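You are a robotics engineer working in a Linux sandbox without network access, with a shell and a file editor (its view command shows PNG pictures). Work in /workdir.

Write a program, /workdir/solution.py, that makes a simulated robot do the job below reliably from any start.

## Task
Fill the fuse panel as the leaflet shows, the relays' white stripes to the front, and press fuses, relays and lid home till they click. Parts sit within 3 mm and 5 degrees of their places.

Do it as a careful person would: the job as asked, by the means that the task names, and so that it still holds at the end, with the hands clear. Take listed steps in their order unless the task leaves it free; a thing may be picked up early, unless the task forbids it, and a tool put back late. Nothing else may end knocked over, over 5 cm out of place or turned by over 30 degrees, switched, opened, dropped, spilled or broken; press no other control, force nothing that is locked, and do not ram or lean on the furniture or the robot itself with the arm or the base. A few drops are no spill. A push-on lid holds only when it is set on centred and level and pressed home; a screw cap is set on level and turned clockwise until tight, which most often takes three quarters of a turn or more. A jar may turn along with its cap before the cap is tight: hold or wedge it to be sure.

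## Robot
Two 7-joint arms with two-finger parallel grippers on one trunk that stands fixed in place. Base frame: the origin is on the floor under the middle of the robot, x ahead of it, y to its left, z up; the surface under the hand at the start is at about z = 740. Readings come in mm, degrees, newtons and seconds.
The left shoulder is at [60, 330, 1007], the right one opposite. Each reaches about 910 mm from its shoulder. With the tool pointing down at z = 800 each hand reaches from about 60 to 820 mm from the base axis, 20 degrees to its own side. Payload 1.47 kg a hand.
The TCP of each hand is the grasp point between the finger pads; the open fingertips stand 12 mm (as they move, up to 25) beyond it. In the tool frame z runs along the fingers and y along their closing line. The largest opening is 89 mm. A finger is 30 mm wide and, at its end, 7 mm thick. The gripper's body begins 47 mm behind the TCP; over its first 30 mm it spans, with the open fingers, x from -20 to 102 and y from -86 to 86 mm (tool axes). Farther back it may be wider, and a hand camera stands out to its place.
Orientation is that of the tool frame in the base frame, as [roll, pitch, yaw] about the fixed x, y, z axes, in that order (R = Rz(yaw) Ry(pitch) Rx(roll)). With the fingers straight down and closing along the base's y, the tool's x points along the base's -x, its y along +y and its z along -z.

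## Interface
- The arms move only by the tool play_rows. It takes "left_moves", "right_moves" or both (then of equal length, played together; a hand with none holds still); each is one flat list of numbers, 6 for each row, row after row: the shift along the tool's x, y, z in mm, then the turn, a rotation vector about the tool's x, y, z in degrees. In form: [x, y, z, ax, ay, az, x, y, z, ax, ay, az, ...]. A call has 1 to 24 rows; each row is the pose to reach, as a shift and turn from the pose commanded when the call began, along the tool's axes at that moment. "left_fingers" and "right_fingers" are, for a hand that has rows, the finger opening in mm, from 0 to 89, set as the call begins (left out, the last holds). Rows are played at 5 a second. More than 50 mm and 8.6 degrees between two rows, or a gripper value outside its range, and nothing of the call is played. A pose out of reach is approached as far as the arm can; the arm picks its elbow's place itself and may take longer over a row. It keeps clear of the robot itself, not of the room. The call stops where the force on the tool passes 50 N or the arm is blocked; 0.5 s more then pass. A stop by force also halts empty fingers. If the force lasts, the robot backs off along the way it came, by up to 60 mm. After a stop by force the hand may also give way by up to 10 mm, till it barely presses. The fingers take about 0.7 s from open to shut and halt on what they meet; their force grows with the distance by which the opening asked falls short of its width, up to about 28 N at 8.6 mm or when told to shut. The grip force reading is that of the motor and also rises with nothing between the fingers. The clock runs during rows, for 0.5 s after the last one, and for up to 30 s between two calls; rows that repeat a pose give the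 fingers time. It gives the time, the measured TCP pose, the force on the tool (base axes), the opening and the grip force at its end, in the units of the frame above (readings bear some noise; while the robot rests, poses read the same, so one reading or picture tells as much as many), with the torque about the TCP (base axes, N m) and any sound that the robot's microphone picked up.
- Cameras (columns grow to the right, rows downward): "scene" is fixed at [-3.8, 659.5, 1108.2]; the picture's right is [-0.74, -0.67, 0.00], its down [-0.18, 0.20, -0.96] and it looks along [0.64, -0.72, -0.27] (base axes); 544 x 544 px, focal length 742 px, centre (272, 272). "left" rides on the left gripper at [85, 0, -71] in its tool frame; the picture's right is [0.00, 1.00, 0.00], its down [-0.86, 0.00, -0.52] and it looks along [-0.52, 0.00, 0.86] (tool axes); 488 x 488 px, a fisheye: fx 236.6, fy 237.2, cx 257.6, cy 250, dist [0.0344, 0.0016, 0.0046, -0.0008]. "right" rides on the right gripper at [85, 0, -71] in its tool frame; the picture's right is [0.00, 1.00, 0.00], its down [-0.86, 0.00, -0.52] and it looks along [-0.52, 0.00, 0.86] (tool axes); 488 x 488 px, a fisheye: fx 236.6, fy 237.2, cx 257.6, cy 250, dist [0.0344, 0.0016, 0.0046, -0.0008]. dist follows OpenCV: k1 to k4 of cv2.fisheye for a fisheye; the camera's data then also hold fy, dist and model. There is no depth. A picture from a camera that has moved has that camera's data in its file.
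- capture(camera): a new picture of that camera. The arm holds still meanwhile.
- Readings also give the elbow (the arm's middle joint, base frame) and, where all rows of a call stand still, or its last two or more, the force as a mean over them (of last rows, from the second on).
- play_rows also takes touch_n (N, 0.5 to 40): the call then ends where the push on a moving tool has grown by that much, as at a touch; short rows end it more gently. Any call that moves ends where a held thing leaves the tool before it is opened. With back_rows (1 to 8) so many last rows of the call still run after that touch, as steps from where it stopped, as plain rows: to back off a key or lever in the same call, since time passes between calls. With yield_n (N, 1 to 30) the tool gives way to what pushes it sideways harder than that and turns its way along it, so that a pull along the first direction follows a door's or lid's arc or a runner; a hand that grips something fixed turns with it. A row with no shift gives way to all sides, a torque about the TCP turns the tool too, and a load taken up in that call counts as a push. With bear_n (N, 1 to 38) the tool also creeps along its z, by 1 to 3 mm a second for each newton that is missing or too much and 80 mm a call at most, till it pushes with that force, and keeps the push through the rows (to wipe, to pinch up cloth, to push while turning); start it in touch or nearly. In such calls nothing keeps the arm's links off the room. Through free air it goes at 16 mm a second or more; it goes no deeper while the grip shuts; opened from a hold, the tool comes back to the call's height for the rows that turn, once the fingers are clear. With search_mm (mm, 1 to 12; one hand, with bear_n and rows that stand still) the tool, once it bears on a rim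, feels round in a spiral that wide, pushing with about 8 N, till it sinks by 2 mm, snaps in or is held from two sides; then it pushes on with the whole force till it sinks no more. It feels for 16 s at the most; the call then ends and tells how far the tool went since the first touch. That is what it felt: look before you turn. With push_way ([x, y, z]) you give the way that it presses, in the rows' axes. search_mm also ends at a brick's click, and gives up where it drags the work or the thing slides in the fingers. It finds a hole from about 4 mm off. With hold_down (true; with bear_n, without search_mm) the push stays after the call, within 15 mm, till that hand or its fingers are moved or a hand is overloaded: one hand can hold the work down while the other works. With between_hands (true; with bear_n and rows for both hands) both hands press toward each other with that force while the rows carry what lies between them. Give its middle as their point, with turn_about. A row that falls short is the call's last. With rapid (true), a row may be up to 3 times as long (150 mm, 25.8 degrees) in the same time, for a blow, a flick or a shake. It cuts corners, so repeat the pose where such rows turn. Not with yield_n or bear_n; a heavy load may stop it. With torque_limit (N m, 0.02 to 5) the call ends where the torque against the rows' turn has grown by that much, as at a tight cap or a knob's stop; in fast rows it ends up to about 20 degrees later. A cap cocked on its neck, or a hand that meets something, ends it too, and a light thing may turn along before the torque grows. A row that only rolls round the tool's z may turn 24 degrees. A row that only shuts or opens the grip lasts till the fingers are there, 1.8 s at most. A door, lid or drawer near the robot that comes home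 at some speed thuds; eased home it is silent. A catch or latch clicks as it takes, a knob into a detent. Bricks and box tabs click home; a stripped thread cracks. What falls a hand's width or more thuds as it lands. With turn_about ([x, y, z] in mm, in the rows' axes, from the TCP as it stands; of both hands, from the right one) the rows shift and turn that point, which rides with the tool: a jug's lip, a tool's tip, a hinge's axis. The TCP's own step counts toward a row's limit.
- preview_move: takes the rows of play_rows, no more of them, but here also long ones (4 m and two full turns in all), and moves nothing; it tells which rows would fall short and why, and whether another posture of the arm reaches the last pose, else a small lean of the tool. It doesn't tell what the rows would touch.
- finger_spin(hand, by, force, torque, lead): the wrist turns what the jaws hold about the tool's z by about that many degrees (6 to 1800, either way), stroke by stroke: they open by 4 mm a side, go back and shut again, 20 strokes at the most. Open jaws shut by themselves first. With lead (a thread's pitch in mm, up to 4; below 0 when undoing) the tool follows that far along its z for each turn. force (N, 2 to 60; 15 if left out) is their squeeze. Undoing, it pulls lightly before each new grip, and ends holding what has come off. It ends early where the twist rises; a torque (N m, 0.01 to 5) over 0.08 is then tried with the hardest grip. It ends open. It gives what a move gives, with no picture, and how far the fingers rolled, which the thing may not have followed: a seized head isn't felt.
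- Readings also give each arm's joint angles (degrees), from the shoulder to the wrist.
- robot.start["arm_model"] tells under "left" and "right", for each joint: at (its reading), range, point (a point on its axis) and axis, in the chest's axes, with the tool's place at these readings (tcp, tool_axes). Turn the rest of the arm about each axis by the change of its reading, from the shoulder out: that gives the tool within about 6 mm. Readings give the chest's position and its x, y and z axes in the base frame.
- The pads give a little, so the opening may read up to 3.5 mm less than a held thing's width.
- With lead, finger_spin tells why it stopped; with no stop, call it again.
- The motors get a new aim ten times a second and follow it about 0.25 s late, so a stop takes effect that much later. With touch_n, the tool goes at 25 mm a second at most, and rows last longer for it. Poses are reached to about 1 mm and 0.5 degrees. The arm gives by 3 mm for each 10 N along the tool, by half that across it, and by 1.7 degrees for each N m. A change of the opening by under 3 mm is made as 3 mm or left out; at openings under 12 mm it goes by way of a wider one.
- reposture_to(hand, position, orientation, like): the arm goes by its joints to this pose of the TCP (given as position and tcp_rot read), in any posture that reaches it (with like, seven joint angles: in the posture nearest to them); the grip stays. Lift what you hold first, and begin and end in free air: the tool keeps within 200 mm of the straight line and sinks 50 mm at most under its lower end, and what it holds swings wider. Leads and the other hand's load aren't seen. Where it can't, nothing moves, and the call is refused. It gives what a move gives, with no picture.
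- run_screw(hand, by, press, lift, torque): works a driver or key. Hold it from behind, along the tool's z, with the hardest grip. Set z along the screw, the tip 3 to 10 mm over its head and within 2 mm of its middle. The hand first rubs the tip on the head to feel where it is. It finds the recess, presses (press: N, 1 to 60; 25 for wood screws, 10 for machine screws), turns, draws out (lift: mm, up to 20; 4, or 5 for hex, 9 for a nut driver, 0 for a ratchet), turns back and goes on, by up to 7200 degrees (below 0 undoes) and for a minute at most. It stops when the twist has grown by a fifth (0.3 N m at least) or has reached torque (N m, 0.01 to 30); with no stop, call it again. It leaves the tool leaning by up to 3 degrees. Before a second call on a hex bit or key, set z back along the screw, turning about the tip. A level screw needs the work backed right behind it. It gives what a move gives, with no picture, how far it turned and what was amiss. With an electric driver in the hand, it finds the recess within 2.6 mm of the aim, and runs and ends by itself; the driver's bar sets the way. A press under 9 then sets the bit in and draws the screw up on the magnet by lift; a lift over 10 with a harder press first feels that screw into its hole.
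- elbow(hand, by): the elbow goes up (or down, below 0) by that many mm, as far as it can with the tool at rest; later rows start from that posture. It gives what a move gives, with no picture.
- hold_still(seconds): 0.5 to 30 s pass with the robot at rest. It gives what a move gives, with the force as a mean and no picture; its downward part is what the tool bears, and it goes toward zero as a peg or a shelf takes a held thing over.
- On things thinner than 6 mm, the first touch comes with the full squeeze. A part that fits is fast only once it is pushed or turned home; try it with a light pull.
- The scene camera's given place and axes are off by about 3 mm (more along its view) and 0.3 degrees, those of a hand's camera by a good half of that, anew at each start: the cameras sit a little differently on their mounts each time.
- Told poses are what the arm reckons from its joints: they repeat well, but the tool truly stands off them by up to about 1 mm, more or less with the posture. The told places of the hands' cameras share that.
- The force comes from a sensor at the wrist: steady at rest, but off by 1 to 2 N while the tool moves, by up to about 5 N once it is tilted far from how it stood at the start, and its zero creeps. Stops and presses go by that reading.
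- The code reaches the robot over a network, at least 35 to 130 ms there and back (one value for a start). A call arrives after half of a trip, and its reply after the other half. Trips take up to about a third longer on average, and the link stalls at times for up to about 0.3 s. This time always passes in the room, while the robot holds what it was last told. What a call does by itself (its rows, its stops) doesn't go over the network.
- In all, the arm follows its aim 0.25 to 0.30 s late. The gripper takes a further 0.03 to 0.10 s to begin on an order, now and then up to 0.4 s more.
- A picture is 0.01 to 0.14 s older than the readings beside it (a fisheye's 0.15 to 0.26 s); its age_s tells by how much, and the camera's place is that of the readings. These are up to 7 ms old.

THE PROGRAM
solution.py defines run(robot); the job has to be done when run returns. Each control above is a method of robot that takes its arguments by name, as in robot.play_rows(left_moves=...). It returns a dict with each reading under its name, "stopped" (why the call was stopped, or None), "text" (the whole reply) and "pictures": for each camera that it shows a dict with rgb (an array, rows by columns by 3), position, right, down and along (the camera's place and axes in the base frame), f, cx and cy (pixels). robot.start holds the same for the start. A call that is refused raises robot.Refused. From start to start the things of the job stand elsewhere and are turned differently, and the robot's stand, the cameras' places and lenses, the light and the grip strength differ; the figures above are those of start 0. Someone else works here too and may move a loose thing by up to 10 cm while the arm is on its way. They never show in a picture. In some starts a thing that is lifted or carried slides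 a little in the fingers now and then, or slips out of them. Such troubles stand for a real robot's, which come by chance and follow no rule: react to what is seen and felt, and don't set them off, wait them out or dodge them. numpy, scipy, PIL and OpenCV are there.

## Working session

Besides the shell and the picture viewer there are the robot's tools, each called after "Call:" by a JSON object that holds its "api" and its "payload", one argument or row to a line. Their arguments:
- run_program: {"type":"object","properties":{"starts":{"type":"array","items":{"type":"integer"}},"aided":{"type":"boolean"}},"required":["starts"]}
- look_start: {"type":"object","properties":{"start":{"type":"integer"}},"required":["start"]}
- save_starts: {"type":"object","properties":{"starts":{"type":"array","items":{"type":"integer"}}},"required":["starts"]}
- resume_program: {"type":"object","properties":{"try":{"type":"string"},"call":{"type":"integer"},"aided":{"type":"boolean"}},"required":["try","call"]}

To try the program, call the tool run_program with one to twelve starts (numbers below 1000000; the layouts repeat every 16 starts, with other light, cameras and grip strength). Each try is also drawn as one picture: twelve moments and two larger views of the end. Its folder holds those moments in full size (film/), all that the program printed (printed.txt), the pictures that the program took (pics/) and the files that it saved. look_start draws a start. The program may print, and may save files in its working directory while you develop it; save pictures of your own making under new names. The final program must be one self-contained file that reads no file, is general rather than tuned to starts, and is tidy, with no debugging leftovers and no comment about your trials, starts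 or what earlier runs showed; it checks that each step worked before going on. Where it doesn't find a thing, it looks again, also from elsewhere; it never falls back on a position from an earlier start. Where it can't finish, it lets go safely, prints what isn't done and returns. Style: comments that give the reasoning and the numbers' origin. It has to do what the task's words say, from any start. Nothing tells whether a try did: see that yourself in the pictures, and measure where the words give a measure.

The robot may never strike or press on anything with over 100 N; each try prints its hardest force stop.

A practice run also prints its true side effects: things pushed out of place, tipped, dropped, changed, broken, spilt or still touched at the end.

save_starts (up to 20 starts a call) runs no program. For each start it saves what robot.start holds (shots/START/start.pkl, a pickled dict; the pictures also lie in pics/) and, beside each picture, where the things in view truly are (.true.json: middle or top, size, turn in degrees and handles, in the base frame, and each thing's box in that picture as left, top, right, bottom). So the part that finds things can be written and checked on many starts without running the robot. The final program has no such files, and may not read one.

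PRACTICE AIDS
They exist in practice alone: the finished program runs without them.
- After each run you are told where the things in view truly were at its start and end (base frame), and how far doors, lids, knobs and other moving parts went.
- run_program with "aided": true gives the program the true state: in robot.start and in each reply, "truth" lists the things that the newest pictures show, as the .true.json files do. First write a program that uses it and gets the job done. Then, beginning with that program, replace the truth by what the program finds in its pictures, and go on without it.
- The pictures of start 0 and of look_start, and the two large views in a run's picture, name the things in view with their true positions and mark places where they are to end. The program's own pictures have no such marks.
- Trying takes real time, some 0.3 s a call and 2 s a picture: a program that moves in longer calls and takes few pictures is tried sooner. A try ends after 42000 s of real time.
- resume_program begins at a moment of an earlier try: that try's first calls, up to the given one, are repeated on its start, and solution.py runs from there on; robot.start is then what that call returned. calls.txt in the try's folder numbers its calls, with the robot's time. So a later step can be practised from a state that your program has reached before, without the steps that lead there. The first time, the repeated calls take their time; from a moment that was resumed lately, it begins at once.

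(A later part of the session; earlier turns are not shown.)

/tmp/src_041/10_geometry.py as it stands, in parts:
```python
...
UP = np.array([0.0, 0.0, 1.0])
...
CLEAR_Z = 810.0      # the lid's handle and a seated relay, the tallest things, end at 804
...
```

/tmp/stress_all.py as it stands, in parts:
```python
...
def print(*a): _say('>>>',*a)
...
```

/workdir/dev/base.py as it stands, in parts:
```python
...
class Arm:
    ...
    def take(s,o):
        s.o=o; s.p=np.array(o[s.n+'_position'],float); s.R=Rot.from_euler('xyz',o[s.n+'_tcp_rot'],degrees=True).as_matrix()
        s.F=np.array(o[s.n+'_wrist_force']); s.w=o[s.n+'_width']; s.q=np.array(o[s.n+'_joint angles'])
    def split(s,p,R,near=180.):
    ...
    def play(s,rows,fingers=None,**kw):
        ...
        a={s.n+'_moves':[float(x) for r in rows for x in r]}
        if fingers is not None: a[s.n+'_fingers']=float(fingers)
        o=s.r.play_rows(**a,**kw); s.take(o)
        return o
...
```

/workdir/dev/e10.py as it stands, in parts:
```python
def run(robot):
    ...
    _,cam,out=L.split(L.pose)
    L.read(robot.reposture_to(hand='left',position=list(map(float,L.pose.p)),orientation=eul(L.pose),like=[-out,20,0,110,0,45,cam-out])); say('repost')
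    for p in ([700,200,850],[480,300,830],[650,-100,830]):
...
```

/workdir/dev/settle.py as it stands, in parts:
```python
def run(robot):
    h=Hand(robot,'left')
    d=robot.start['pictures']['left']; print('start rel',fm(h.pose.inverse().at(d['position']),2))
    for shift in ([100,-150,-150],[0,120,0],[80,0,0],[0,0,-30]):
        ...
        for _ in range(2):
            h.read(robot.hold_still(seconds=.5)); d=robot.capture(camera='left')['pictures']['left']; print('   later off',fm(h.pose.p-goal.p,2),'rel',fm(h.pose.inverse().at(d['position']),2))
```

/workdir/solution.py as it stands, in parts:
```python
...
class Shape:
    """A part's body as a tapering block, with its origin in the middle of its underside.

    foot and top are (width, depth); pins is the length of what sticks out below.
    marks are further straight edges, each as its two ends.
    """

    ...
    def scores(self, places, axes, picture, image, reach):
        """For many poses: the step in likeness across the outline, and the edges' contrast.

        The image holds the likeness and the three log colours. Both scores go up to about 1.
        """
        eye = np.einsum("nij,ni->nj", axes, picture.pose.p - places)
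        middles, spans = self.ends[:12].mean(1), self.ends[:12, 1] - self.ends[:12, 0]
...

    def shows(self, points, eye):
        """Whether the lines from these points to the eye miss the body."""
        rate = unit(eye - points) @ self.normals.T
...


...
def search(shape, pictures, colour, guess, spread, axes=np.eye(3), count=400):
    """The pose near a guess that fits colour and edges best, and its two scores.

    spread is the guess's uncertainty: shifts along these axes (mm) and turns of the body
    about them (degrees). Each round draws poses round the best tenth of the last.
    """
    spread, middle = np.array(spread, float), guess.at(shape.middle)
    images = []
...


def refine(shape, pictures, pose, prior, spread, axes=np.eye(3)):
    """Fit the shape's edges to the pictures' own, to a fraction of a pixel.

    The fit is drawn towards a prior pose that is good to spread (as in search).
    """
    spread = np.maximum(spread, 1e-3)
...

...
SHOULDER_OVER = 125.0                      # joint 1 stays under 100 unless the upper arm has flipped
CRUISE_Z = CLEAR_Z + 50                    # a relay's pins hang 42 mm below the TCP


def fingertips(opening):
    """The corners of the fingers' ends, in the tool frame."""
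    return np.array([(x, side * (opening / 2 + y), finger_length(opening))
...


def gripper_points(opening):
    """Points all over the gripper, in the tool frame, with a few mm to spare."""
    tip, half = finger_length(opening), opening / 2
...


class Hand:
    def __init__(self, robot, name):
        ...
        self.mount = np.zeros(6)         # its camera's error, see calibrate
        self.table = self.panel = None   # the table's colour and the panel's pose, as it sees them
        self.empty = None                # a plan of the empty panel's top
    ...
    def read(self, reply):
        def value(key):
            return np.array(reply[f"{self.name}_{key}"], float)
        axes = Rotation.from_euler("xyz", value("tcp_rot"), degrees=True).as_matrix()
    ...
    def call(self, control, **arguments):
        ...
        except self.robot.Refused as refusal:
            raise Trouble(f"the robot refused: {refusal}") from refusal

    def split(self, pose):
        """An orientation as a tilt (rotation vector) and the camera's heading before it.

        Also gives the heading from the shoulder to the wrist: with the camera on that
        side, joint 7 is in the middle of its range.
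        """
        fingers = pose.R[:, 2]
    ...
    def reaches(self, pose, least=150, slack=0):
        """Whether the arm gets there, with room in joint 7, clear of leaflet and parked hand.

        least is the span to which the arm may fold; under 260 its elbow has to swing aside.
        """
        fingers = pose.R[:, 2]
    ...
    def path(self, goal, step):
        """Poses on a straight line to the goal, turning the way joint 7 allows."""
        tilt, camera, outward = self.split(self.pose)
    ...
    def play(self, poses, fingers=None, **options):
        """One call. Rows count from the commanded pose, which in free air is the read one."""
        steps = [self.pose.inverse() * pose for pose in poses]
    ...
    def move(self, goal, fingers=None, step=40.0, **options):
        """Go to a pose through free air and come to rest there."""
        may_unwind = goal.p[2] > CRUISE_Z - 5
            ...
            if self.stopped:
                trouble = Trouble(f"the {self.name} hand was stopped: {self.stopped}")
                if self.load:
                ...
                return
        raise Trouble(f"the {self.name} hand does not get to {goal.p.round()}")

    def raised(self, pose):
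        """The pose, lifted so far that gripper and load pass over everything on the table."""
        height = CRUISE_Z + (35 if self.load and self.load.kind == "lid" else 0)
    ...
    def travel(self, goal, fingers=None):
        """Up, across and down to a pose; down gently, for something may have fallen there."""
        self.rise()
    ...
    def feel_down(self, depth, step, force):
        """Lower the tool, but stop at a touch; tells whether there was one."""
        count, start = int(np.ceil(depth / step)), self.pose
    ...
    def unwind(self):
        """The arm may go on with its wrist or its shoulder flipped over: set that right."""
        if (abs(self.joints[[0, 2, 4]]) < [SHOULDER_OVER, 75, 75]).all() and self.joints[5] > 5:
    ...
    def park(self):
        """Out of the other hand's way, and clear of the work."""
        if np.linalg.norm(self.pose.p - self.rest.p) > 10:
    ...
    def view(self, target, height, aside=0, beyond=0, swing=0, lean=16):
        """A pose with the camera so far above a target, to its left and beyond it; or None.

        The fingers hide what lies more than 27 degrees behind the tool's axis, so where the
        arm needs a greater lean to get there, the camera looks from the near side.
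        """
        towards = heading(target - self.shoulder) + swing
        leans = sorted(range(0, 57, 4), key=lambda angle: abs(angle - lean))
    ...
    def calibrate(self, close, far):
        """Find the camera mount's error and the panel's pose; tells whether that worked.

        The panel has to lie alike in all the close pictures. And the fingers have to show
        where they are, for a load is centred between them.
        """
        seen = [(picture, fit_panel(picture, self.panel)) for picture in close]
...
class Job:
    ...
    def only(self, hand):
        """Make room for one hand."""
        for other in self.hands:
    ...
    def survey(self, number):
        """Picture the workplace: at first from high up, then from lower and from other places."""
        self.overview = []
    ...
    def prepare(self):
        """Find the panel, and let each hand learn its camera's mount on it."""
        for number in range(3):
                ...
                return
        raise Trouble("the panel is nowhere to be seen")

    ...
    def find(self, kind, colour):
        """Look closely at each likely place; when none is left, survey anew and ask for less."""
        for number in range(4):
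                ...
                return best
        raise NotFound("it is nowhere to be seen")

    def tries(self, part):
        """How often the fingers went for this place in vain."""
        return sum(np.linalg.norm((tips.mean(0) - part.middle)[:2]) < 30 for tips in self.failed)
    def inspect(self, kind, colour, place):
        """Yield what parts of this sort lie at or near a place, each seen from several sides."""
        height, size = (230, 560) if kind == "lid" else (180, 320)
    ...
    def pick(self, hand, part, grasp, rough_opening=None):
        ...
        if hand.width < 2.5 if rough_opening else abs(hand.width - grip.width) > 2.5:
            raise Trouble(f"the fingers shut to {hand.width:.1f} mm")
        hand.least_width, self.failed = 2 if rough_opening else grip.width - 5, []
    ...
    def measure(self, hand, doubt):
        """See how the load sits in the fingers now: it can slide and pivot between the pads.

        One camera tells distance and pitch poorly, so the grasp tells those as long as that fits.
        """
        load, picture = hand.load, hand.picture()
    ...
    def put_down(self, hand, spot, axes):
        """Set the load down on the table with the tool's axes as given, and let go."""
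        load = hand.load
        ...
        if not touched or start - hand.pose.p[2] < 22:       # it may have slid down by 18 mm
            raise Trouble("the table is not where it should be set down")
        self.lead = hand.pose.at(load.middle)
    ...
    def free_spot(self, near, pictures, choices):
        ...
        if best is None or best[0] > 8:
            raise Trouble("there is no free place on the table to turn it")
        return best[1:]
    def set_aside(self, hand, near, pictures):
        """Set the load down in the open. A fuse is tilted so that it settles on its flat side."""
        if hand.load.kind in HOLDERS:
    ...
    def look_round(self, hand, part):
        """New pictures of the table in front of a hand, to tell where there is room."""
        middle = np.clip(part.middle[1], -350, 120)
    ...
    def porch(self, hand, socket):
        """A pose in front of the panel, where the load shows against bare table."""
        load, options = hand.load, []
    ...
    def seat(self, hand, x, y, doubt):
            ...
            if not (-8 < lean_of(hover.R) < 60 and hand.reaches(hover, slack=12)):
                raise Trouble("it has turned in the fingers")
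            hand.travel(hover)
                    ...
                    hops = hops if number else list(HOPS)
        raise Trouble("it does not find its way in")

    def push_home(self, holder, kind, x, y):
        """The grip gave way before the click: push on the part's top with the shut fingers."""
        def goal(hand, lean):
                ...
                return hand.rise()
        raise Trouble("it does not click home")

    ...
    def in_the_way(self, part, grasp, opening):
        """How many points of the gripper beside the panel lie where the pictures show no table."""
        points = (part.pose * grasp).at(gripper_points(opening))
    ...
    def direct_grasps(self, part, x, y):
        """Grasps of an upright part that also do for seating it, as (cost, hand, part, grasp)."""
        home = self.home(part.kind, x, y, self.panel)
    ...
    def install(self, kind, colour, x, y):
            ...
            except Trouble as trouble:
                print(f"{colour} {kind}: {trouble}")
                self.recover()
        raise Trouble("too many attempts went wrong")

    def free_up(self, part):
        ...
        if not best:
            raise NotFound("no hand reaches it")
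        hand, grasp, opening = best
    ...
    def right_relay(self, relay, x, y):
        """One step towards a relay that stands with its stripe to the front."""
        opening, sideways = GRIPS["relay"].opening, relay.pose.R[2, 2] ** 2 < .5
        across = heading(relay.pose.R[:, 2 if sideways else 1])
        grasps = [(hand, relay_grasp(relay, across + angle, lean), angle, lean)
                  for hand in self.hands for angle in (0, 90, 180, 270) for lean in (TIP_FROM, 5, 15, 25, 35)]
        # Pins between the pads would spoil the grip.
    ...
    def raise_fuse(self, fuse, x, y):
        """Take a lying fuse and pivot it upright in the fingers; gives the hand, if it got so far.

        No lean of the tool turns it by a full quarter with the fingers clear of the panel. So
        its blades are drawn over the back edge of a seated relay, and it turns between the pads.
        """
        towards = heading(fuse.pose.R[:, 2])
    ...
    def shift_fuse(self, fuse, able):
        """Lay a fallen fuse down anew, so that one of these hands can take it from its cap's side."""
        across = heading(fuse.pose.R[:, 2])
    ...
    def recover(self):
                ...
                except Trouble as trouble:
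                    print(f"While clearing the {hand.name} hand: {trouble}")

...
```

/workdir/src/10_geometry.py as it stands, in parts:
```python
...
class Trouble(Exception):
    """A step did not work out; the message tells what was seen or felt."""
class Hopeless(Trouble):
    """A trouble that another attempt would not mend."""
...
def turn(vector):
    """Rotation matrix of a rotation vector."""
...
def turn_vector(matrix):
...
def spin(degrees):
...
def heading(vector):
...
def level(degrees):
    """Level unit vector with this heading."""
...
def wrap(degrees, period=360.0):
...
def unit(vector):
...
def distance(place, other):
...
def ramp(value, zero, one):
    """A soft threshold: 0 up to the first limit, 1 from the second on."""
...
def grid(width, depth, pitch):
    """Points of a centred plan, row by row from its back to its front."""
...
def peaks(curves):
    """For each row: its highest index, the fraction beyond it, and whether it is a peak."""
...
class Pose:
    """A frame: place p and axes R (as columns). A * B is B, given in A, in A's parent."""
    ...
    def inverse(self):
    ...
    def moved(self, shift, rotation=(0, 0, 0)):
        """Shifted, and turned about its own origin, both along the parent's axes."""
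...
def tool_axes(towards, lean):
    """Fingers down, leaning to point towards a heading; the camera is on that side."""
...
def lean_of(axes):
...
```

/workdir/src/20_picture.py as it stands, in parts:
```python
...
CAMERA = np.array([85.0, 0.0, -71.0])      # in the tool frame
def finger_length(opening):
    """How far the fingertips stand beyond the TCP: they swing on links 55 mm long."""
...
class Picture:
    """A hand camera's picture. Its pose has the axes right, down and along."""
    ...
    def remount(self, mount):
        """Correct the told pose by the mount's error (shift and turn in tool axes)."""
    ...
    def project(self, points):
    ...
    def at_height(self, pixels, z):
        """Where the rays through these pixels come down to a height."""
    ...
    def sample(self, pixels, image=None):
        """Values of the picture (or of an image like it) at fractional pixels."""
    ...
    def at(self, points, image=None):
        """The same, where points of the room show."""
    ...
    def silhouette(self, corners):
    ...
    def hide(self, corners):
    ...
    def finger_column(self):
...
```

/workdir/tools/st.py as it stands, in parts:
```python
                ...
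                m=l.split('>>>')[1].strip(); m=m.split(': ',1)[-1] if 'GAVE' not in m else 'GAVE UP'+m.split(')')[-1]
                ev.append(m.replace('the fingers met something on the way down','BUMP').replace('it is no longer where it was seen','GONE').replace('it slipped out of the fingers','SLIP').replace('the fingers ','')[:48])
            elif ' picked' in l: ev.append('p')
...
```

```bash
cd /workdir/src2 && cat > 42_shape.py <<'E'


# ---------------------------------------------------------------------- shapes

class Shape:
    """A part's body as a tapering block, with its origin in the middle of its underside.

    foot and top are (width, depth); pins is the length of what sticks out below.
    marks are further straight edges, each as its two ends.
    """

    def __init__(self, foot, top, height, pins, marks=()):
        self.width, self.depth = top
        self.height, self.pins = height, pins
        self.middle = UP * height / 2
        self.corners = corners = np.array([[x * width / 2, y * depth / 2, z]
                                           for (width, depth), z in ((foot, 0), (top, height))
                                           for x, y in ((-1, -1), (1, -1), (1, 1), (-1, 1))])
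        sides, ends, faces = [], [], []
        for i in range(4):
            after, before = (i + 1) % 4, (i - 1) % 4
            sides.append(corners[[i, after, after + 4, i + 4]])
            ends += [corners[[i, after]], corners[[i + 4, after + 4]], corners[[i, i + 4]]]
            faces += [(i, 4), (i, 5), (i, before)]
        self.ends = np.array(ends + list(marks), float)
        self.faces = np.array(faces)             # the two that meet in each of the 12 edges
        quads = np.array(sides + [corners[:4], corners[4:]])
        self.normals = unit(np.array([np.cross(b - a, d - a) for a, b, _, d in sides] + [-UP, UP]))
        self.offsets = (self.normals * quads[:, 0]).sum(1)
        # Points on each face, off its middle and its rim, where no lettering is.
        self.patches = .6 * quads + .4 * quads.mean(1, keepdims=True)

    def scores(self, places, axes, picture, image, reach):
        """For many poses: the step in likeness across the outline, and the edges' contrast.

        The image holds the likeness and the three log colours; it is read at reach mm to
        either side of each edge. Both scores go up to about 1.
        """
        eye = np.einsum("nij,ni->nj", axes, picture.pose.p - places)
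        middles, spans = self.ends[:12].mean(1), self.ends[:12, 1] - self.ends[:12, 0]
        facing = (eye @ self.normals.T - self.offsets) / np.linalg.norm(eye, axis=1, keepdims=True)
        facing = facing[:, self.faces]
        across = np.cross(spans, unit(eye[:, None] - middles))
        inward = (across * self.normals[self.faces].sum(1)).sum(-1, keepdims=True) < 0
        outward = np.where(inward, -1, 1) * unit(across)
        on_edge = middles[:, None] + np.linspace(-.39, .39, 4)[:, None] * spans[:, None]
        points = on_edge[:, :, None] + outward[:, :, None, None] * [[-reach], [reach]]
        points = points.reshape(len(places), -1, 3) @ axes.swapaxes(1, 2) + places[:, None]
        values = picture.at(points, image).reshape(-1, 12, 4, 2, 4)
        step = values[..., 0, :] - values[..., 1, :]
        seen = np.isfinite(step[..., 0]).mean(-1)
        # A true edge steps the same way all along it, by 0.2 to 1; soft shadows give 0.1.
        contrast = seen * np.tanh(2 * np.linalg.norm(step[..., 1:].mean(2), axis=-1))
        length = np.linalg.norm(across, axis=-1)
        outline = length * (facing.prod(-1) < 0)
        inner = length * ramp(facing.min(-1), .1, .35)       # unless it merges with the outline
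        total = (outline * (.25 + .75 * seen)).sum(1)        # what is hidden counts little
        return ((outline * np.nan_to_num(step[..., 0]).mean(-1)).sum(1) / total,
                ((outline + inner) * contrast).sum(1) / total)

    def shows(self, points, eye):
        """Whether the lines from these points to the eye miss the body."""
        rate = unit(eye - points) @ self.normals.T
        meet = (self.offsets - .15 - points @ self.normals.T) / np.where(rate == 0, 1e-9, rate)
        enters = np.where(rate < 0, meet, 0).max(-1)
        return enters > np.where(rate >= 0, meet, np.inf).min(-1)


def blade_tips(middle, width, length):
    return [[(side * middle + end * width / 2, 0, -length) for end in (-1, 1)] for side in (-1, 1)]


STRIPE = [(-11.3, -12, 26.2), (11.3, -12, 26.2), (11.3, -8, 26.2), (-11.3, -8, 26.2)]
SHAPES = {
    "relay": Shape((27.4, 27.4), (27.4, 27.4), 26.2, 11.5,
                   [(STRIPE[i - 1], STRIPE[i]) for i in range(4)]),
    "maxi": Shape((28.2, 6.2), (29.2, 8.9), 21.5, 12.6, blade_tips(8, 8.2, 12.6)),
    "blade": Shape((18.1, 3.5), (19.1, 5.1), 12.3, 6.5, blade_tips(4.65, 5.2, 6.5)),
    "lid": Shape((217, 119), (217, 119), 45, 0),
    # These two are obstacles: with a margin, but not on top, where fingers may rest.
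    "panel": Shape((217, 119), (217, 119), PANEL_Z - TABLE_Z - 1.5, 0),
    "cable": Shape((34, 76), (22, 66), 28, 0)}
WEIGHTS = np.array([1, 2])     # of the two scores: a glaring or shaded face has edges but no colour


def search(shape, pictures, colour, guess, spread, axes=np.eye(3), count=400):
    """The pose near a guess that fits colour and edges best, and its two scores.

    spread is the guess's uncertainty: shifts along these axes (mm) and turns of the body
    about them (degrees). Each round draws poses round the best of the last, and looks
    nearer to the edges, in the end at about a pixel from them.
    """
    spread, middle = np.array(spread, float), guess.at(shape.middle)
    images = []
    for picture in pictures:
        # Fill in lettering and stripe, which are up to a fifth of the body wide.
        size = int(shape.depth / 5 * picture.focal[0] / distance(middle, picture.pose.p)) | 1
        like = likeness(picture, colour)
        filled = cv2.morphologyEx(np.nan_to_num(like), cv2.MORPH_CLOSE, np.ones((size, size)))
        images.append(np.dstack([np.maximum(like, filled), picture.colours]))
    random = np.random.default_rng(0)
    drawn = random.normal(size=(count, 6)) * spread
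    for reach in np.geomspace(np.clip(2 * spread[0] - 2.5, 1.5, min(.4 * shape.depth, 10)), .9, 8):
        turns = turn(drawn[:, 3:] @ axes.T) @ guess.R
        places = middle + drawn[:, :3] @ axes.T - turns @ shape.middle
        scores = np.mean([shape.scores(places, turns, picture, image, reach)
                          for picture, image in zip(pictures, images)], 0)
        order = np.argsort(.03 * ((drawn / (spread + 1e-6)) ** 2).sum(1) - WEIGHTS @ scores)
        best = drawn[order[:count // 12]]
        drawn = best[random.integers(len(best) // 2, size=count // 2)]
        scatter = np.minimum(.6 * best.std(0) + .03 * spread, spread)
        drawn += random.normal(size=drawn.shape) * scatter
        drawn[:2] = best[0], np.zeros(6)
    return Pose(places[order[0]], turns[order[0]]), scores[:, order[0]]


def find_edges(shape, picture, pose, middles, spans):
    """Where pieces of a shape's edges really show: their pixels, and their weighted normals."""
    offsets, slope = np.arange(-3.2, 3.21, .2), np.linspace(-1, 1, 9)        # across, in pixels
    points = middles[:, None] + np.linspace(-1, 1, 5)[:, None] * spans[:, None]
    pixels = picture.project(pose.at(points))
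    along = pixels[:, -1] - pixels[:, 0]
    normals = unit(along)[:, ::-1] * [-1, 1]
    profiles = picture.sample(pixels[:, None] + offsets[:, None, None] * normals[:, None, None])
    profiles = profiles.mean(2)
    windows = np.lib.stride_tricks.sliding_window_view(profiles, len(slope), 1)
    contrast = np.linalg.norm(windows @ slope, axis=-1)
    best, fraction, peaked = peaks(contrast)
    found = pixels[:, 2] + (offsets[4 + best] + .2 * fraction)[:, None] * normals
    strength = contrast.max(1) / (profiles.mean((1, 2)) + 20)
    good = (peaked & shape.shows(middles, pose.inverse().at(picture.pose.p))
            & (picture.sample(pixels[:, 2], picture.clear) > .5))
    # A long and strong edge is good to 0.3 pixels.
    weight = good * ramp(strength, .15, .8) * ramp(np.linalg.norm(along, axis=1), 0, 8) / .3
    return found, normals * weight[:, None]


def refine(shape, pictures, pose, prior, spread, axes=np.eye(3)):
    """Fit the shape's edges to the pictures' own, to a fraction of a pixel.

    The fit is drawn towards a prior pose that is good to spread (as in search).
    """
    spread, middle = np.maximum(spread, 1e-3), prior.at(shape.middle)
    spans = shape.ends[:, 1] - shape.ends[:, 0]
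    # Each edge counts as two halves, so that its direction tells too.
    middles = np.concatenate([shape.ends.mean(1) + end * spans for end in (-.21, .21)])
    spans = np.concatenate([spans, spans]) * .18

    def posed(x):
        turned = turn(axes @ (x[3:] * spread[3:])) @ prior.R
        return Pose(middle + axes @ (x[:3] * spread[:3]) - turned @ shape.middle, turned)

    def misfit(x, seen):
        points = posed(x).at(middles)
        edges = np.concatenate([((picture.project(points) - found) * normals).sum(1)
                                for picture, (found, normals) in zip(pictures, seen)])
        # Some edges found are of other things, so great errors count less and less.
        return np.append(x, np.sign(edges) * 1.5 * np.sqrt(np.log1p((edges / 1.5) ** 2)))

    x = np.append((pose.at(shape.middle) - middle) @ axes, turn_vector(pose.R @ prior.R.T) @ axes)
    x /= spread
    for _ in range(2):
        seen = [find_edges(shape, picture, pose, middles, spans) for picture in pictures]
        x = least_squares(misfit, x, max_nfev=15, args=(seen,)).x
        pose = posed(x)
    return pose
E
cat > 44_find.py <<'E'


# ---------------------------------------------------------------------- finding parts

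# Heights at which a part may rest: table, long holder, short holder, panel, lid.
FLOORS = (TABLE_Z, 754.0, 760.0, PANEL_Z, 785.0)
HOLDERS = {"blade": FLOORS[1], "maxi": FLOORS[2]}
STANDING, LYING, UPTURNED, ON_END = turn([(0, 0, 0), (90, 0, 0), (180, 0, 0), (0, 90, 0)])
LEVEL = np.cos(np.radians(10))             # tilted by more, a part leans on something
WORKPLACE = Pose([575, -110, 0], spin(-90)), 1140, 610     # what the arms can work on
# In a plan: the height at which a part shows best, the radius that it fills, and that of a
# ring which is clear of it.
BLOBS = {"relay": (760, 11, 36), "maxi": (765, 7, 30), "blade": (760, 4, 19), "lid": (785, 50, 150)}


class Part:
    def __init__(self, kind, colour, pose, pictures=()):
        self.kind, self.colour, self.pose = kind, colour, pose
        self.pictures = list(pictures)           # of it and its surroundings
        self.shape = SHAPES[kind]

    @property
    def middle(self):
        return self.pose.at(self.shape.middle)

    @property
    def upright(self):
        return self.pose.R[2, 2] > LEVEL

    @property
    def upturned(self):
        return self.pose.R[2, 2] < -LEVEL

    @property
    def flat(self):
        return abs(self.pose.R[2, 1]) > LEVEL

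    @property
    def askew(self):
        return abs(self.pose.R[2]).max() < LEVEL

    def hull(self, margin):
        """Corners of a box round the body and its pins."""
        shape = self.shape
        return self.pose.at([(x * (shape.width / 2 + margin), y * (shape.depth / 2 + margin), z)
                             for x in (-1, 1) for y in (-1, 1)
                             for z in (-shape.pins - margin, shape.height + margin)])

    def contains(self, points):
        shape = self.shape
        local = self.pose.inverse().at(points) - shape.middle
        return (2 * abs(local) < [shape.width, shape.depth, shape.height]).all(-1)

    def placed(self, middle, axes):
        """The same part with the middle of its body elsewhere, and with other axes."""
        pose = Pose(middle - axes @ self.shape.middle, axes)
        return Part(self.kind, self.colour, pose, self.pictures)


def fixtures(panel):
    """The panel's body, and the cable that leaves it at the back and dives into the table."""
    return [Part(kind, "black", panel * Pose([x, y, TABLE_Z - PANEL_Z]))
            for kind, x, y in (("panel", 0, 0), ("cable", 60, 96))]


def over(panel, points, margin):
    """Whether points lie over the panel, which is 216 by 118 at its foot, or so near to it."""
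    return (abs(panel.inverse().at(points)[..., :2]) < [108 + margin, 58.5 + margin]).all(-1)


def panel_top(picture, panel):
    """A plan of the panel's top in 1 mm cells, where that is clear, and the pose it was seen in."""
    panel = fit_panel(picture, panel) or panel
    return (cv2.GaussianBlur(picture.plan(panel, 204, 104, 1), (0, 0), 1.2),
            picture.plan(panel, 204, 104, 1, picture.clear)[..., None], panel)


def discount_panel(picture, panel, empty):
    """Grey, black and white parts look like the panel, so on it only what has changed counts.

    empty is the plan of its top from before the work. Glare adds a smooth sheen to that.
    """
    plan, clear, seen = panel_top(picture, panel)
    change = (plan - empty) * clear
    sheen = cv2.medianBlur(np.clip(change + 128, 0, 255).astype(np.uint8), 61) - 128.0
    change = abs((change - sheen) * clear).max(-1)
    contrast = np.percentile(empty[..., 1], 97) - np.median(empty[..., 1])       # of the print
    changed = ramp(cv2.morphologyEx(change, cv2.MORPH_CLOSE, np.ones((7, 7))) / contrast, .2, .45)

    covered = np.any([picture.silhouette(fixture.hull(1)) for fixture in fixtures(panel)], 0)
    pixels = np.argwhere(covered)[:, ::-1]
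    cells = seen.inverse().at(picture.at_height(pixels, seen.p[2]))[:, :2] * [1, -1]
    # Its walls and the cable are simply plain and dark.
    unlike_wall = ramp(abs(picture.colours[covered] - [*NEUTRAL, -1.5]) * [4, 4, .7], .6, .85)
    picture.loose = np.ones(covered.shape)
    picture.loose[covered] = np.where((abs(cells) < [101, 51]).all(1),
                                      picture.sample(cells + [101.5, 51.5], changed),
                                      unlike_wall.max(1))


def sightings(pictures, kind, colour, panel, anywhere, area=WORKPLACE):
    """Patches of this part's colour and size, as (score, place), the likeliest first.

    The print on the panel and in the leaflet has the parts' colours, so these two places
    count only when the part may be anywhere.
    """
    height, inner, outer = BLOBS[kind]
    frame, width, depth = area
    pitch = max(1.5, inner / 5)
    points = Pose([*frame.p[:2], height], frame.R).at(grid(width, depth, pitch))
    over_panel = over(panel, points, 10)         # with a margin for its height
    radius = np.linalg.norm(grid(2.4 * outer, 2.4 * outer, pitch), axis=-1)
    disc, ring = radius < inner, abs(radius - outer) < .15 * outer
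    # On the panel only solid patches count: its frames are under 2 cells wide.
    core = np.ones((1, 1) if kind == "lid" else (4, 4))

    def mean_over(kernel, image):
        return cv2.filter2D(image, -1, kernel / kernel.sum())

    total, weights = 0, 1e-3
    for picture in pictures:
        pixels = picture.project(points)
        like = around = np.nan_to_num(picture.sample(pixels, likeness(picture, colour)))
        if colour == "white":                    # in the midst of grey or black it is lettering
            around = np.nan_to_num(picture.sample(pixels, likeness(picture, "grey")))
        solid = anywhere * cv2.morphologyEx(like, cv2.MORPH_OPEN, core)
        patch = (mean_over(disc, np.where(over_panel, solid, like))
                 - 1.5 * mean_over(ring, np.where(over_panel, solid, around)))
        # The steepest view of a place counts most.
        weight = (unit(picture.pose.p - points)[..., 2] ** 8
                  * mean_over(disc, picture.sample(pixels, picture.clear)) ** 4)
        total, weights = total + weight * patch, weights + weight
    score = cv2.GaussianBlur(total / weights, (0, 0), .6 * inner / pitch)

    beside, behind, _ = np.moveaxis(panel.inverse().at(points), -1, 0)
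    score[(behind > LEAFLET_BEHIND + 20) & (abs(beside) < LEAFLET_HALF - 40)] *= .5 * anywhere
    score[(2 * abs(WORKPLACE[0].inverse().at(points)[..., :2]) > WORKPLACE[1:]).any(-1)] = 0
    found = []
    while score.max() > .12 and len(found) < 5:  # an orange fuse on the wood gives only 0.2
        place = points.reshape(-1, 3)[score.argmax()]
        found.append((score.max(), place))
        score[distance(points, place) < 1.4 * outer] = 0
    return found


def colour_share(part, pictures, colour):
    """How much of the faces of a part in this pose has a colour, from 0 to 1."""
    points, normals = part.pose.at(part.shape.patches), part.shape.normals @ part.pose.R.T
    total, weights = 0, 1e-3
    for picture in pictures:
        facing = np.einsum("fpk,fk->fp", unit(picture.pose.p - points), normals)
        weight = ramp(facing * picture.at(points, picture.clear), .1, 1)
        total += np.nansum(weight * picture.at(points, likeness(picture, colour)))
        weights += weight.sum()
    return total / weights


def shows_colour(part, pictures):
    """How surely, from 0 to 1, a part in this pose has its colour."""
    shares = {colour: colour_share(part, pictures, colour) for colour in (*HUES, "white", "grey")}
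    hue = max(HUES, key=shares.get)
    if shares[hue] > .4 * shares["grey"]:
        return float(hue == part.colour)
    if part.colour == "white":
        return ramp(shares["white"] / (shares["grey"] + 1e-3), .1, .5)
    if part.colour == "grey":
        # Glare and lettering only ever lighten, so the darkest view of the upper face tells:
        # grey has -0.05 or more, black under -0.3. But pins on top cast shadows.
        face = part.middle + UP * part.shape.height / 2 + grid(18, 18, 1.5)
        shade = min(np.percentile(picture.at(face, picture.colours)[..., 2],
                                  50 if part.upturned else 15) for picture in pictures)
        return ramp(shade + .2 * part.upturned, -.33, -.1)
    return float(part.colour not in HUES)        # the grey relay is home before black is asked for


def stripe_contrast(relay, pictures):
    """How much lighter a relay is all along its stripe's place than on either side of it."""
    lines = relay.pose.at([[(x, y, relay.shape.height) for x in (-9, -5, -2, 2, 5, 9)]
                           for y in (-10, -12.9, -7.1)])
    contrasts = [0]
    for picture in pictures:
        stripe, *beside = picture.at(lines, picture.colours)[..., 2]
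        contrasts.append(stripe.min() - np.mean(beside, 1).max())
    return max(contrasts)


def pins_shown(part, pictures):
    """How much bare metal shows where the pins of a part in this pose would be."""
    shape, total = part.shape, 0
    shares = list(product((-.3, -.15, .15, .3), (-.25, 0, .25), (-.35, -.55, -.75)))
    points = np.multiply(shares, [shape.width, shape.depth, shape.pins])
    for picture in pictures:
        metal = likeness(picture, "white") + .5 * likeness(picture, "grey")
        total += np.nansum(picture.at(part.pose.at(points), metal)
                           * shape.shows(points, part.pose.inverse().at(picture.pose.p)))
    return total / len(points) / len(pictures)


def which_way_round(part, pictures):
    """An outline leaves open where stripe and pins are: look for them."""
    turns = [spin(angle) @ part.pose.R for angle in (0, 90, 180, 270)]
    # On its pins, a relay has its middle 24.6 mm above the table; else it is 13.7 mm.
    if part.kind == "relay" and part.middle[2] > TABLE_Z + 19:
        upright = max((part.placed(part.middle, axes) for axes in turns),
                      key=lambda relay: stripe_contrast(relay, pictures))
        if stripe_contrast(upright, pictures) > .12:     # a stripe gives 0.3 to 1, a plain face 0
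            return upright
    if part.kind == "relay":
        options = [axes @ LYING for axes in turns]
    else:
        options = [part.pose.R, part.pose.R @ UPTURNED]
    lying = max((part.placed(part.middle, axes) for axes in options),
                key=lambda tried: pins_shown(tried, pictures))
    if part.kind == "relay" and pins_shown(lying, pictures) < .38:    # pins give 0.55 or more
        return part.placed(part.middle, part.pose.R @ UPTURNED)
    return lying


def rests(kind, over_socket):
    """The ways in which a part may rest on something level, as its axes and its middle's height."""
    shape = SHAPES[kind]
    if kind == "lid":                            # loose on the panel, its rim is 11 below the top
        return [(STANDING, floor + shape.height / 2) for floor in (TABLE_Z, PANEL_Z - 11)]
    if kind == "relay":                          # its body is as good as a cube
        return [(STANDING, floor + shape.height / 2 + pins)
                for floor in (TABLE_Z, PANEL_Z) for pins in (0, shape.pins)]
    slots = [HOLDERS[kind]] + over_socket * [PANEL_Z + .6 * shape.pins]      # the latter: half in
    return ([(STANDING, floor + shape.height / 2) for floor in slots]
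            + [(LYING, floor + shape.depth / 2) for floor in FLOORS]
            + [(UPTURNED, floor + shape.height / 2) for floor in (TABLE_Z, PANEL_Z)])


def locate(pictures, kind, colour, spot, panel):
    """The best pose and its scores for a part that the first picture shows at a spot.

    Each way of resting is tried at its own height; the other pictures tell them apart.
    """
    shape, first = SHAPES[kind], pictures[0]

    def best_fit(guesses, spread, count):
        fits = [search(shape, pictures, colour, Pose(middle - axes @ shape.middle, axes), spread,
                       count=count) for axes, middle in guesses]
        return max(fits, key=lambda fit: WEIGHTS @ fit[1])

    def seen_at(height, point=spot):
        return first.at_height(first.project(point), height)

    x, y, _ = panel.inverse().at(seen_at(PANEL_Z + shape.height))
    over_socket = any(np.hypot(x - socket[2], y - socket[3]) < 8 for socket in SOCKETS)
    guesses = [(spin(-90) @ axes, seen_at(height)) for axes, height in rests(kind, over_socket)]
    spreads = {"lid": (25, 25, 1, 0, 0, 50), "relay": (5, 5, 3, 0, 0, 30)}
    pose, scores = best_fit(guesses, spreads.get(kind, (3, 3, 1.5, 0, 0, 55)), 700)

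    # What has fallen may lean on something or stand on its end. Then a free fit
    # gains 0.4 or more; on a part that rests level, it gains 0.3 at most.
    middle = pose.at(shape.middle)
    if kind == "lid":
        guesses = [(turn(20 * level(way)) @ pose.R, seen_at(PANEL_Z + 9, middle))
                   for way in (0, 90, 180, 270)]
        free = best_fit(guesses, (8, 8, 8, 9, 9, 8), 1500)
    else:
        guesses = [(spin(yaw) @ axes, middle)
                   for yaw in (0, 90) for axes in (STANDING, LYING, ON_END)]
        free = best_fit(guesses, (3, 3, 4, 18, 18, 55), 1500)
    if WEIGHTS @ (free[1] - scores) > .35:
        pose, scores = free
    return refine(shape, pictures, pose, pose, (1, 1, 1, 0, 0, 3)), scores


def examine(pictures, kind, colour, spot, panel):
    """How surely, from 0 to 1, the pictures show such a part at a spot; and that part."""
    pose, scores = locate(pictures, kind, colour, spot, panel)
    part = Part(kind, colour, pose, pictures)
    fallen_fuse = kind in HOLDERS and not (part.upright or part.upturned)
    if fallen_fuse or kind == "relay" and not part.askew:
        part = which_way_round(part, pictures)
    if any(fixture.contains(part.middle) for fixture in fixtures(panel)):
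        fit = 0
    elif kind == "lid":                          # it scores 1.2 or more, other dark things 0.8
        fit = ramp(WEIGHTS @ scores, .8, 1.2)
    elif not over(panel, part.middle, 4):        # a true outline scores 0.37 or more
        fit = ramp(WEIGHTS @ scores, .8, 1.2) * ramp(scores[0], .2, .38)
    # The panel's print has edges of its own, so there the colour has to tell.
    elif colour == "black":                      # which shows only here and there
        fit = ramp(colour_share(part, pictures, colour), .05, .4)
    else:
        fit = ramp(colour_share(part, pictures, colour), .3, .6) * ramp(scores[0], .08, .2)
    return min(fit, shows_colour(part, pictures)), part


def blocked(points, pictures):
    """How many points may lie in something: low ones through which no picture sees the table."""
    points = points[points[:, 2] < CLEAR_Z]
    free = np.zeros(len(points), bool)
    for picture in pictures:
        free |= picture.at(points, picture.bare) > .5
    return len(points) - free.sum()
E
cat > 48_grips.py <<'E'


# ---------------------------------------------------------------------- grips
# Every part is taken by its ends, so that the fingers fit between its neighbours in the panel
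# and the camera looks at it from behind. A grasp is the tool's pose in the part's frame.

Grip = namedtuple("Grip", [
    "opening",   # before the grip
    "width",     # as read in the grip; the lid is held by its handle
    "floor",     # height of the fingers' lowest corner above the part's underside
    "seat",      # height of that underside above the panel when it is home
    "entry",     # the way from where the part meets the panel till it is home
    "hop",       # a little less than the width of its socket's funnel
    "probe"])    # the force at which a part that has found its way in has given way
GRIPS = {"relay": Grip(45, 28.4, 4, .8, 10.7, 1.9, 16),
         "maxi": Grip(41, 29.3, 4, .6, 12, 1.6, 15),
         "blade": Grip(27, 19.1, 2, .1, 6.4, 1.3, 9),
         "lid": Grip(85, 69.9, 48, -12, 12, 2.2, 9)}
# How far a load may be off the planned grasp (spreads for search: ahead, along the closing line
# and up): as it is taken, once it has pivoted between the pads, and once it has slid too.
TAKEN, PIVOTED, SLID = DOUBTS = ((2.5, .4, .5, .5, 1.2, .5), (1.5, .6, .7, .5, 10, .5),
                                 (2.5, .6, 4, .5, 10, .5))
SEEN = (1.5, 1.5, .3, 0, 0, 3)             # the same for a resting part, as examine tells it
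LEANS = (10, 16, 22, 28, 34, 40, 46, 52)   # leaning the tool lets the arm reach farther
TIP_FROM, TIP_TO = -30, 60     # the widest leans at which camera and wrist keep off the table
# Leans: while a fuse is pivoted; that at which it would be upright as its blades reach the edge
# that turns it; and that at which it is upright once they have slid off that edge.
PIVOT_LEAN, PIVOT_EDGE, PIVOT_TO = 50, 22, 10


def end_grasp(kind, lean):
    """For an upright part. The more the fingers lean, the nearer their corner comes to it."""
    grip, axes = GRIPS[kind], tool_axes(90, lean)
    ahead = min(SHAPES[kind].depth, 28) / 4 + 8 * max(0, 1 - lean / 45)
    corner = np.array([0, -ahead, grip.floor])
    return Pose(corner - axes @ [-15, 0, finger_length(grip.width)], axes)


def relay_grasp(relay, towards, lean):
    """For a relay however it rests: the fingertips 4 mm beyond the middle of its body."""
    axes = tool_axes(towards, lean)
    return relay.pose.inverse() * Pose(relay.middle - 21 * axes[:, 2], axes)


def flat_grasp(fuse, towards):
    """For a fallen fuse: its cap 5 mm inside the fingers' corner, their tips 1 mm off the floor."""
    shape, axes = fuse.shape, tool_axes(towards, 0)
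    cap = fuse.pose.at(UP * (shape.height - 1.5))
    corner = 10 if axes[:, 0] @ fuse.pose.R[:, 2] < -.5 else -10
    tip = finger_length(GRIPS[fuse.kind].width) + 1 - shape.depth / 2
    return fuse.pose.inverse() * Pose(cap - axes @ [corner, 0, tip], axes)


def rough_grasps(part):
    """Grasps from all round, good only for shifting a part, as (awkwardness, grasp, opening).

    Pads that meet it askew turn it square as they shut. Upright fingers may take it by
    either end of their width; leaning ones have only their lowest corner.
    """
    heights, hull = part.pose.at(part.shape.corners)[:, 2], part.hull(0)
    centre = np.append(hull.mean(0)[:2], max(heights.min() + 1, heights.max() - 14))
    in_slot = part.upright and part.kind in HOLDERS
    # Best shut along an axis that lies level: from end to end, else from face to face.
    square = heading(part.pose.R[:, np.argmin(abs(part.pose.R[2]) + [0, .3, .6])]) + 90
    for angle in range(0, 360, 90 if in_slot else 15):
        towards = square + angle
        span = np.ptp(hull @ level(towards + 90))
        askew = abs(wrap(angle, 90)) + abs(wrap(angle, 180)) / 6
        for lean, back in ((0, 3), (0, 15), (0, 27), (20, 3), (40, 3)):
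            axes, corner = tool_axes(towards, lean), centre - back * level(towards)
            tool = Pose(corner - axes @ [-15, 0, finger_length(span)], axes)
            yield (askew + lean / 2) / 5 + (back != 15), part.pose.inverse() * tool, span + 8
E
cat /tmp/ev_before.txt | tail -5
```

```text
39 201 black relay sure 1.00 pn [ -1. -32.  21.] tilt 0 true 0 795.0 err [ 2.  -0.5 -4.1] 
[(0.73, array([  2., -20.])), (0.53, array([-22., 121.])), (0.13, array([ -66., -121.]))]
[(0.8, array([-2.,  0.])), (0.17, array([ 7., 75.])), (0.16, array([ -51., -112.])), (0.13, array([-90., 147.]))]
bad 5 of 42 167s
bad 0 of 60 214s
```

```bash
cd /workdir/src2 && cat > 50_hand.py <<'E'


# ---------------------------------------------------------------------- the hands

# From arm_model: the last wrist joint is 247 mm behind the TCP, the one before it 76 mm
# beside that, and the stretched arm spans 649 mm. The rest is kept for the elbow.
WRIST_BACK, WRIST_ASIDE, ARM_SPAN = 247.0, 76.0, 632.0
SHOULDER_OVER = 125.0                      # joint 1 is under 100 unless the upper arm has flipped
CRUISE_Z = CLEAR_Z + 50                    # a relay's pins hang 42 mm below the TCP


def fingertips(opening):
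    """The corners of the fingers' ends, in the tool frame."""
    return np.array([(x, side * (opening / 2 + y), finger_length(opening))
                     for x in (-15, 15) for side in (-1, 1) for y in (0, 7)])


def gripper_points(opening):
    """Points all over the gripper, in the tool frame, with a few mm to spare."""
    tip, half = finger_length(opening), opening / 2
    fingers = [(x, side * (half + y), tip - z) for x in range(-15, 16, 5) for side in (-1, 1)
               for y, z in ((2, 0), (9, 0), (10, 14), (18, 20), (26, 40), (42, 60))]
    ribs = ((-25, 60, -47), (30, 60, -47), (70, 28, -45), (108, 28, -45), (118, 28, -80),
            (-45, 50, -90), (-50, 40, -130))     # across body and camera: x, half width, z
    body = [(x, y, z) for x, wide, z in ribs for y in np.linspace(-wide, wide, 5)]
    return np.array(fingers + body)


class Hand:
    def __init__(self, robot, name):
        self.robot, self.name = robot, name
        self.side = 1 if name == "left" else -1
        self.shoulder = np.array([60.0, 330.0 * self.side, 1007.0])
        self.rest = Pose([420, self.side * 570, 1000], tool_axes(self.side * 35, 10))
        self.mount = np.zeros(6)         # its camera's error, see calibrate
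        self.table = self.panel = None   # the table's colour and the panel's pose, as it sees them
        self.empty = None                # a plan of the empty panel's top
        self.overview = []               # pictures of its half of the workplace
        self.load = None                 # the part that it holds, posed in the tool frame
        self.least_width = 0             # with the fingers nearer than this, the load is gone
        self.lost_at = None              # where a load slipped out
        self.clicked = False             # whether a fit was heard to snap
        self.tare = np.zeros(3)          # the force that it read in free air before a push
        self.read(robot.start)

    def read(self, reply):
        def value(key):
            return np.array(reply[f"{self.name}_{key}"], float)

        axes = Rotation.from_euler("xyz", value("tcp_rot"), degrees=True).as_matrix()
        self.pose = Pose(value("position"), axes)
        self.force, self.joints = value("wrist_force"), value("joint angles")
        self.width, self.stopped = float(value("width")), reply["stopped"]
        self.clicked |= "snap" in reply["text"]

    def call(self, control, **arguments):
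        try:
            self.read(getattr(self.robot, control)(**arguments))
        except self.robot.Refused as refusal:
            raise Trouble(f"the robot refused: {refusal}") from refusal

    # ---- where it can go

    def split(self, pose):
        """An orientation as a tilt (rotation vector) and the camera's heading before it.

        Also gives the heading from the shoulder to the wrist: with the camera on that
        side, joint 7 is in the middle of its range.
        """
        fingers = pose.R[:, 2]
        tilt = unit(np.cross(-UP, fingers)) * np.degrees(np.arccos(np.clip(-fingers[2], -1, 1)))
        outward = heading(pose.p - WRIST_BACK * fingers - self.shoulder)
        return tilt, outward + wrap(heading(turn(-tilt) @ pose.R[:, 0]) - outward), outward

    def reaches(self, pose, least=150, slack=0):
        """Whether the arm gets there, with room in joint 7, clear of leaflet and parked hand.

        least is the span to which the arm may fold; under 260 its elbow has to swing aside.
        """
        fingers = pose.R[:, 2]
        wrist = pose.p - WRIST_BACK * fingers - self.shoulder
        lengthwise = wrist @ fingers
        span = np.hypot(lengthwise, distance(wrist, lengthwise * fingers) - WRIST_ASIDE)
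        _, camera, outward = self.split(pose)
        # A lean across the arm rolls joint 5, and joint 7 has to make up for it.
        off = abs(camera - outward)
        roll = max(off, off + 1.15 * lean_of(pose.R) * np.sin(np.radians(off)))
        # The camera's far end comes nearest to the leaflet, which leans back by 35 degrees.
        nose = pose.at([120, 0, -60])
        beside, behind, _ = self.panel.inverse().at(nose) if self.panel else np.zeros(3)
        clear = behind < LEAFLET_BEHIND + .7 * (nose[2] - TABLE_Z) or abs(beside) > LEAFLET_HALF
        return (least < span < ARM_SPAN + slack and off < 130 and roll < 150 and clear
                and self.side * pose.p[1] > -330 - slack)

    def raised(self, pose):
        """The pose, lifted so far that gripper and load pass over everything on the table."""
        height = CRUISE_Z + (35 if self.load and self.load.kind == "lid" else 0)
        return pose.moved(UP * max(0, height - pose.p[2]))

    def can_work_at(self, pose):
        return self.reaches(pose) and self.reaches(self.raised(pose))

    # ---- moving

    def path(self, goal, step):
        """Poses on a straight line to the goal, turning the way joint 7 allows."""
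        tilt, camera, outward = self.split(self.pose)
        wound = outward + self.side * self.joints[6]
        camera = wound + wrap(camera - wound)
        new_tilt, new_camera, _ = self.split(goal)
        angle = np.hypot(distance(new_tilt, tilt), new_camera - camera)
        count = int(max(distance(goal.p, self.pose.p) / step, angle / 7.5)) + 1  # a row takes 8.6
        return [Pose(self.pose.p + share * (goal.p - self.pose.p),
                     turn(tilt + share * (new_tilt - tilt))
                     @ tool_axes(camera + share * (new_camera - camera), 0))
                for share in np.arange(1, count + 1) / count]

    def play(self, poses, fingers=None, **options):
        """One call. Rows count from the commanded pose, which in free air is the read one."""
        steps = [self.pose.inverse() * pose for pose in poses]
        options[self.name + "_moves"] = [float(number) for step in steps
                                         for number in (*step.p, *turn_vector(step.R))]
        if fingers is not None:
            options[self.name + "_fingers"] = float(fingers)
        self.call("play_rows", **options)
        if self.load and self.width < self.least_width:
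            self.lost_at, self.load = self.pose.at(self.load.middle), None
            raise Trouble("it slipped out of the fingers")

    def nudge(self, shift):
        """A small shift; the second row lets the arm settle."""
        self.play([self.pose.moved(shift)] * 2)

    def grip(self, opening):
        self.play([self.pose] * 4, opening)      # the fingers take up to 0.7 s

    def move(self, goal, fingers=None, step=40.0, **options):
        """Go to a pose through free air and come to rest there."""
        may_unwind = goal.p[2] > CRUISE_Z - 5
        for _ in range(5):
            poses = self.path(goal, step)
            self.play((poses + poses[-1:])[:24], fingers, **options)
            if self.stopped:
                trouble = Trouble(f"the {self.name} hand was stopped: {self.stopped}")
                if self.load:
                    self.grip(0)                 # tells whether the load is still there
                raise trouble
            if may_unwind and abs(self.joints[0]) > SHOULDER_OVER and self.pose.p[2] > CRUISE_Z - 5:
                self.unwind()
                may_unwind = False
            off = self.pose.inverse() * goal
            if np.linalg.norm(off.p) < 2 and np.linalg.norm(turn_vector(off.R)) < 1:
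                return
        raise Trouble(f"the {self.name} hand does not get to {goal.p.round()}")

    def rise(self):
        if self.raised(self.pose).p[2] > self.pose.p[2] + 8:
            self.move(self.raised(self.pose), step=15)

    def travel(self, goal, fingers=None):
        """Up, across and down to a pose; down gently, for something may have fallen there."""
        self.rise()
        self.move(self.raised(goal), fingers, step=30 if self.load else 40)
        if self.pose.p[2] > goal.p[2] + 2:
            self.move(goal, step=5, touch_n=10)

    def feel_down(self, depth, step, force):
        """Lower the tool, but stop at a touch; tells whether there was one."""
        count = int(np.ceil(depth / step))
        self.play([self.pose.moved(-UP * depth * (row + 1) / count) for row in range(count)],
                  touch_n=force)
        return bool(self.stopped)

    def unwind(self):
        """The arm may go on with its wrist or its shoulder flipped over: set that right."""
        if (abs(self.joints[[0, 2, 4]]) < [SHOULDER_OVER, 75, 75]).all() and self.joints[5] > 5:
            return
        # It has most room for that at its own side. If refused even there, it goes on as it is.
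        for start in (self.pose.moved(UP * max(0, 930 - self.pose.p[2])), self.rest):
            self.play(self.path(start, 30)[:24])
            place = [520.0, float(np.clip(self.pose.p[1], -400, 400)), 950.0]
            outward = heading(place - self.shoulder)
            angles = Rotation.from_matrix(tool_axes(outward, 10)).as_euler("xyz", degrees=True)
            elbow_up = [float(-self.side * outward), 20, 0, 110, 0, 45, 0]
            with suppress(Trouble):
                return self.call("reposture_to", hand=self.name, position=place,
                                 orientation=angles.tolist(), like=elbow_up)

    def park(self):
        """Out of the other hand's way, and clear of the work."""
        if distance(self.pose.p, self.rest.p) > 10:
            self.travel(self.rest)
            self.unwind()
            self.travel(self.rest)

    def let_go(self):
        opening, self.load = max(GRIPS[self.load.kind].opening, self.width + 7), None
        self.grip(opening)
        self.rise()

    # ---- pressing

    def press(self, goal, start, entry, probe=PUSH_N):
        """Lower the tool from start mm above a goal till something clicks, or holds out.

        The arm gives sideways under a push, which would pivot a part in the fingers, so each
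        step makes up for that. What hasn't given way at the probing force is pushed no further.
        Gives the height of the first touch, and whether the thing went in.
        """
        self.move(goal.moved(UP * start), step=10)
        self.clicked, self.tare = False, self.force
        floor = PANEL_Z + .5 - goal.at(fingertips(self.width))[:, 2].min()
        touch, anchor, yielded, last = None, None, np.zeros(2), 0
        for _ in range(60):
            force, off = self.force - self.tare, self.pose.p - goal.p
            touch = off[2] if touch is None and force[2] > 1.8 else touch
            anchor = off if anchor is None and force[2] > 8 else anchor
            inside = touch is not None and (off[2] < touch - .6 or off[2] < entry - 6)
            # The click comes 3 mm before home; with the tool much lower, the grip is only sliding.
            if (self.clicked or self.stopped or force[2] > (PUSH_N if inside else probe)
                    or off[2] < max(floor, min(touch or 0, 6) - 5.5)):
                break
            if touch is None:
                sideways = np.clip(-.6 * off[:2], -.6, .6) * (off[2] > entry + 2)
            else:
                # Yield to the funnel, then hold that place; and foresee what the next step needs.
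                sideways = GIVE * force[:2] + (0 if anchor is None else .7 * (anchor - off)[:2])
                sideways += (yielded + sideways) * np.clip(force[2] - last, 0, 2) / max(force[2], 5)
                yielded += sideways
            last = force[2]
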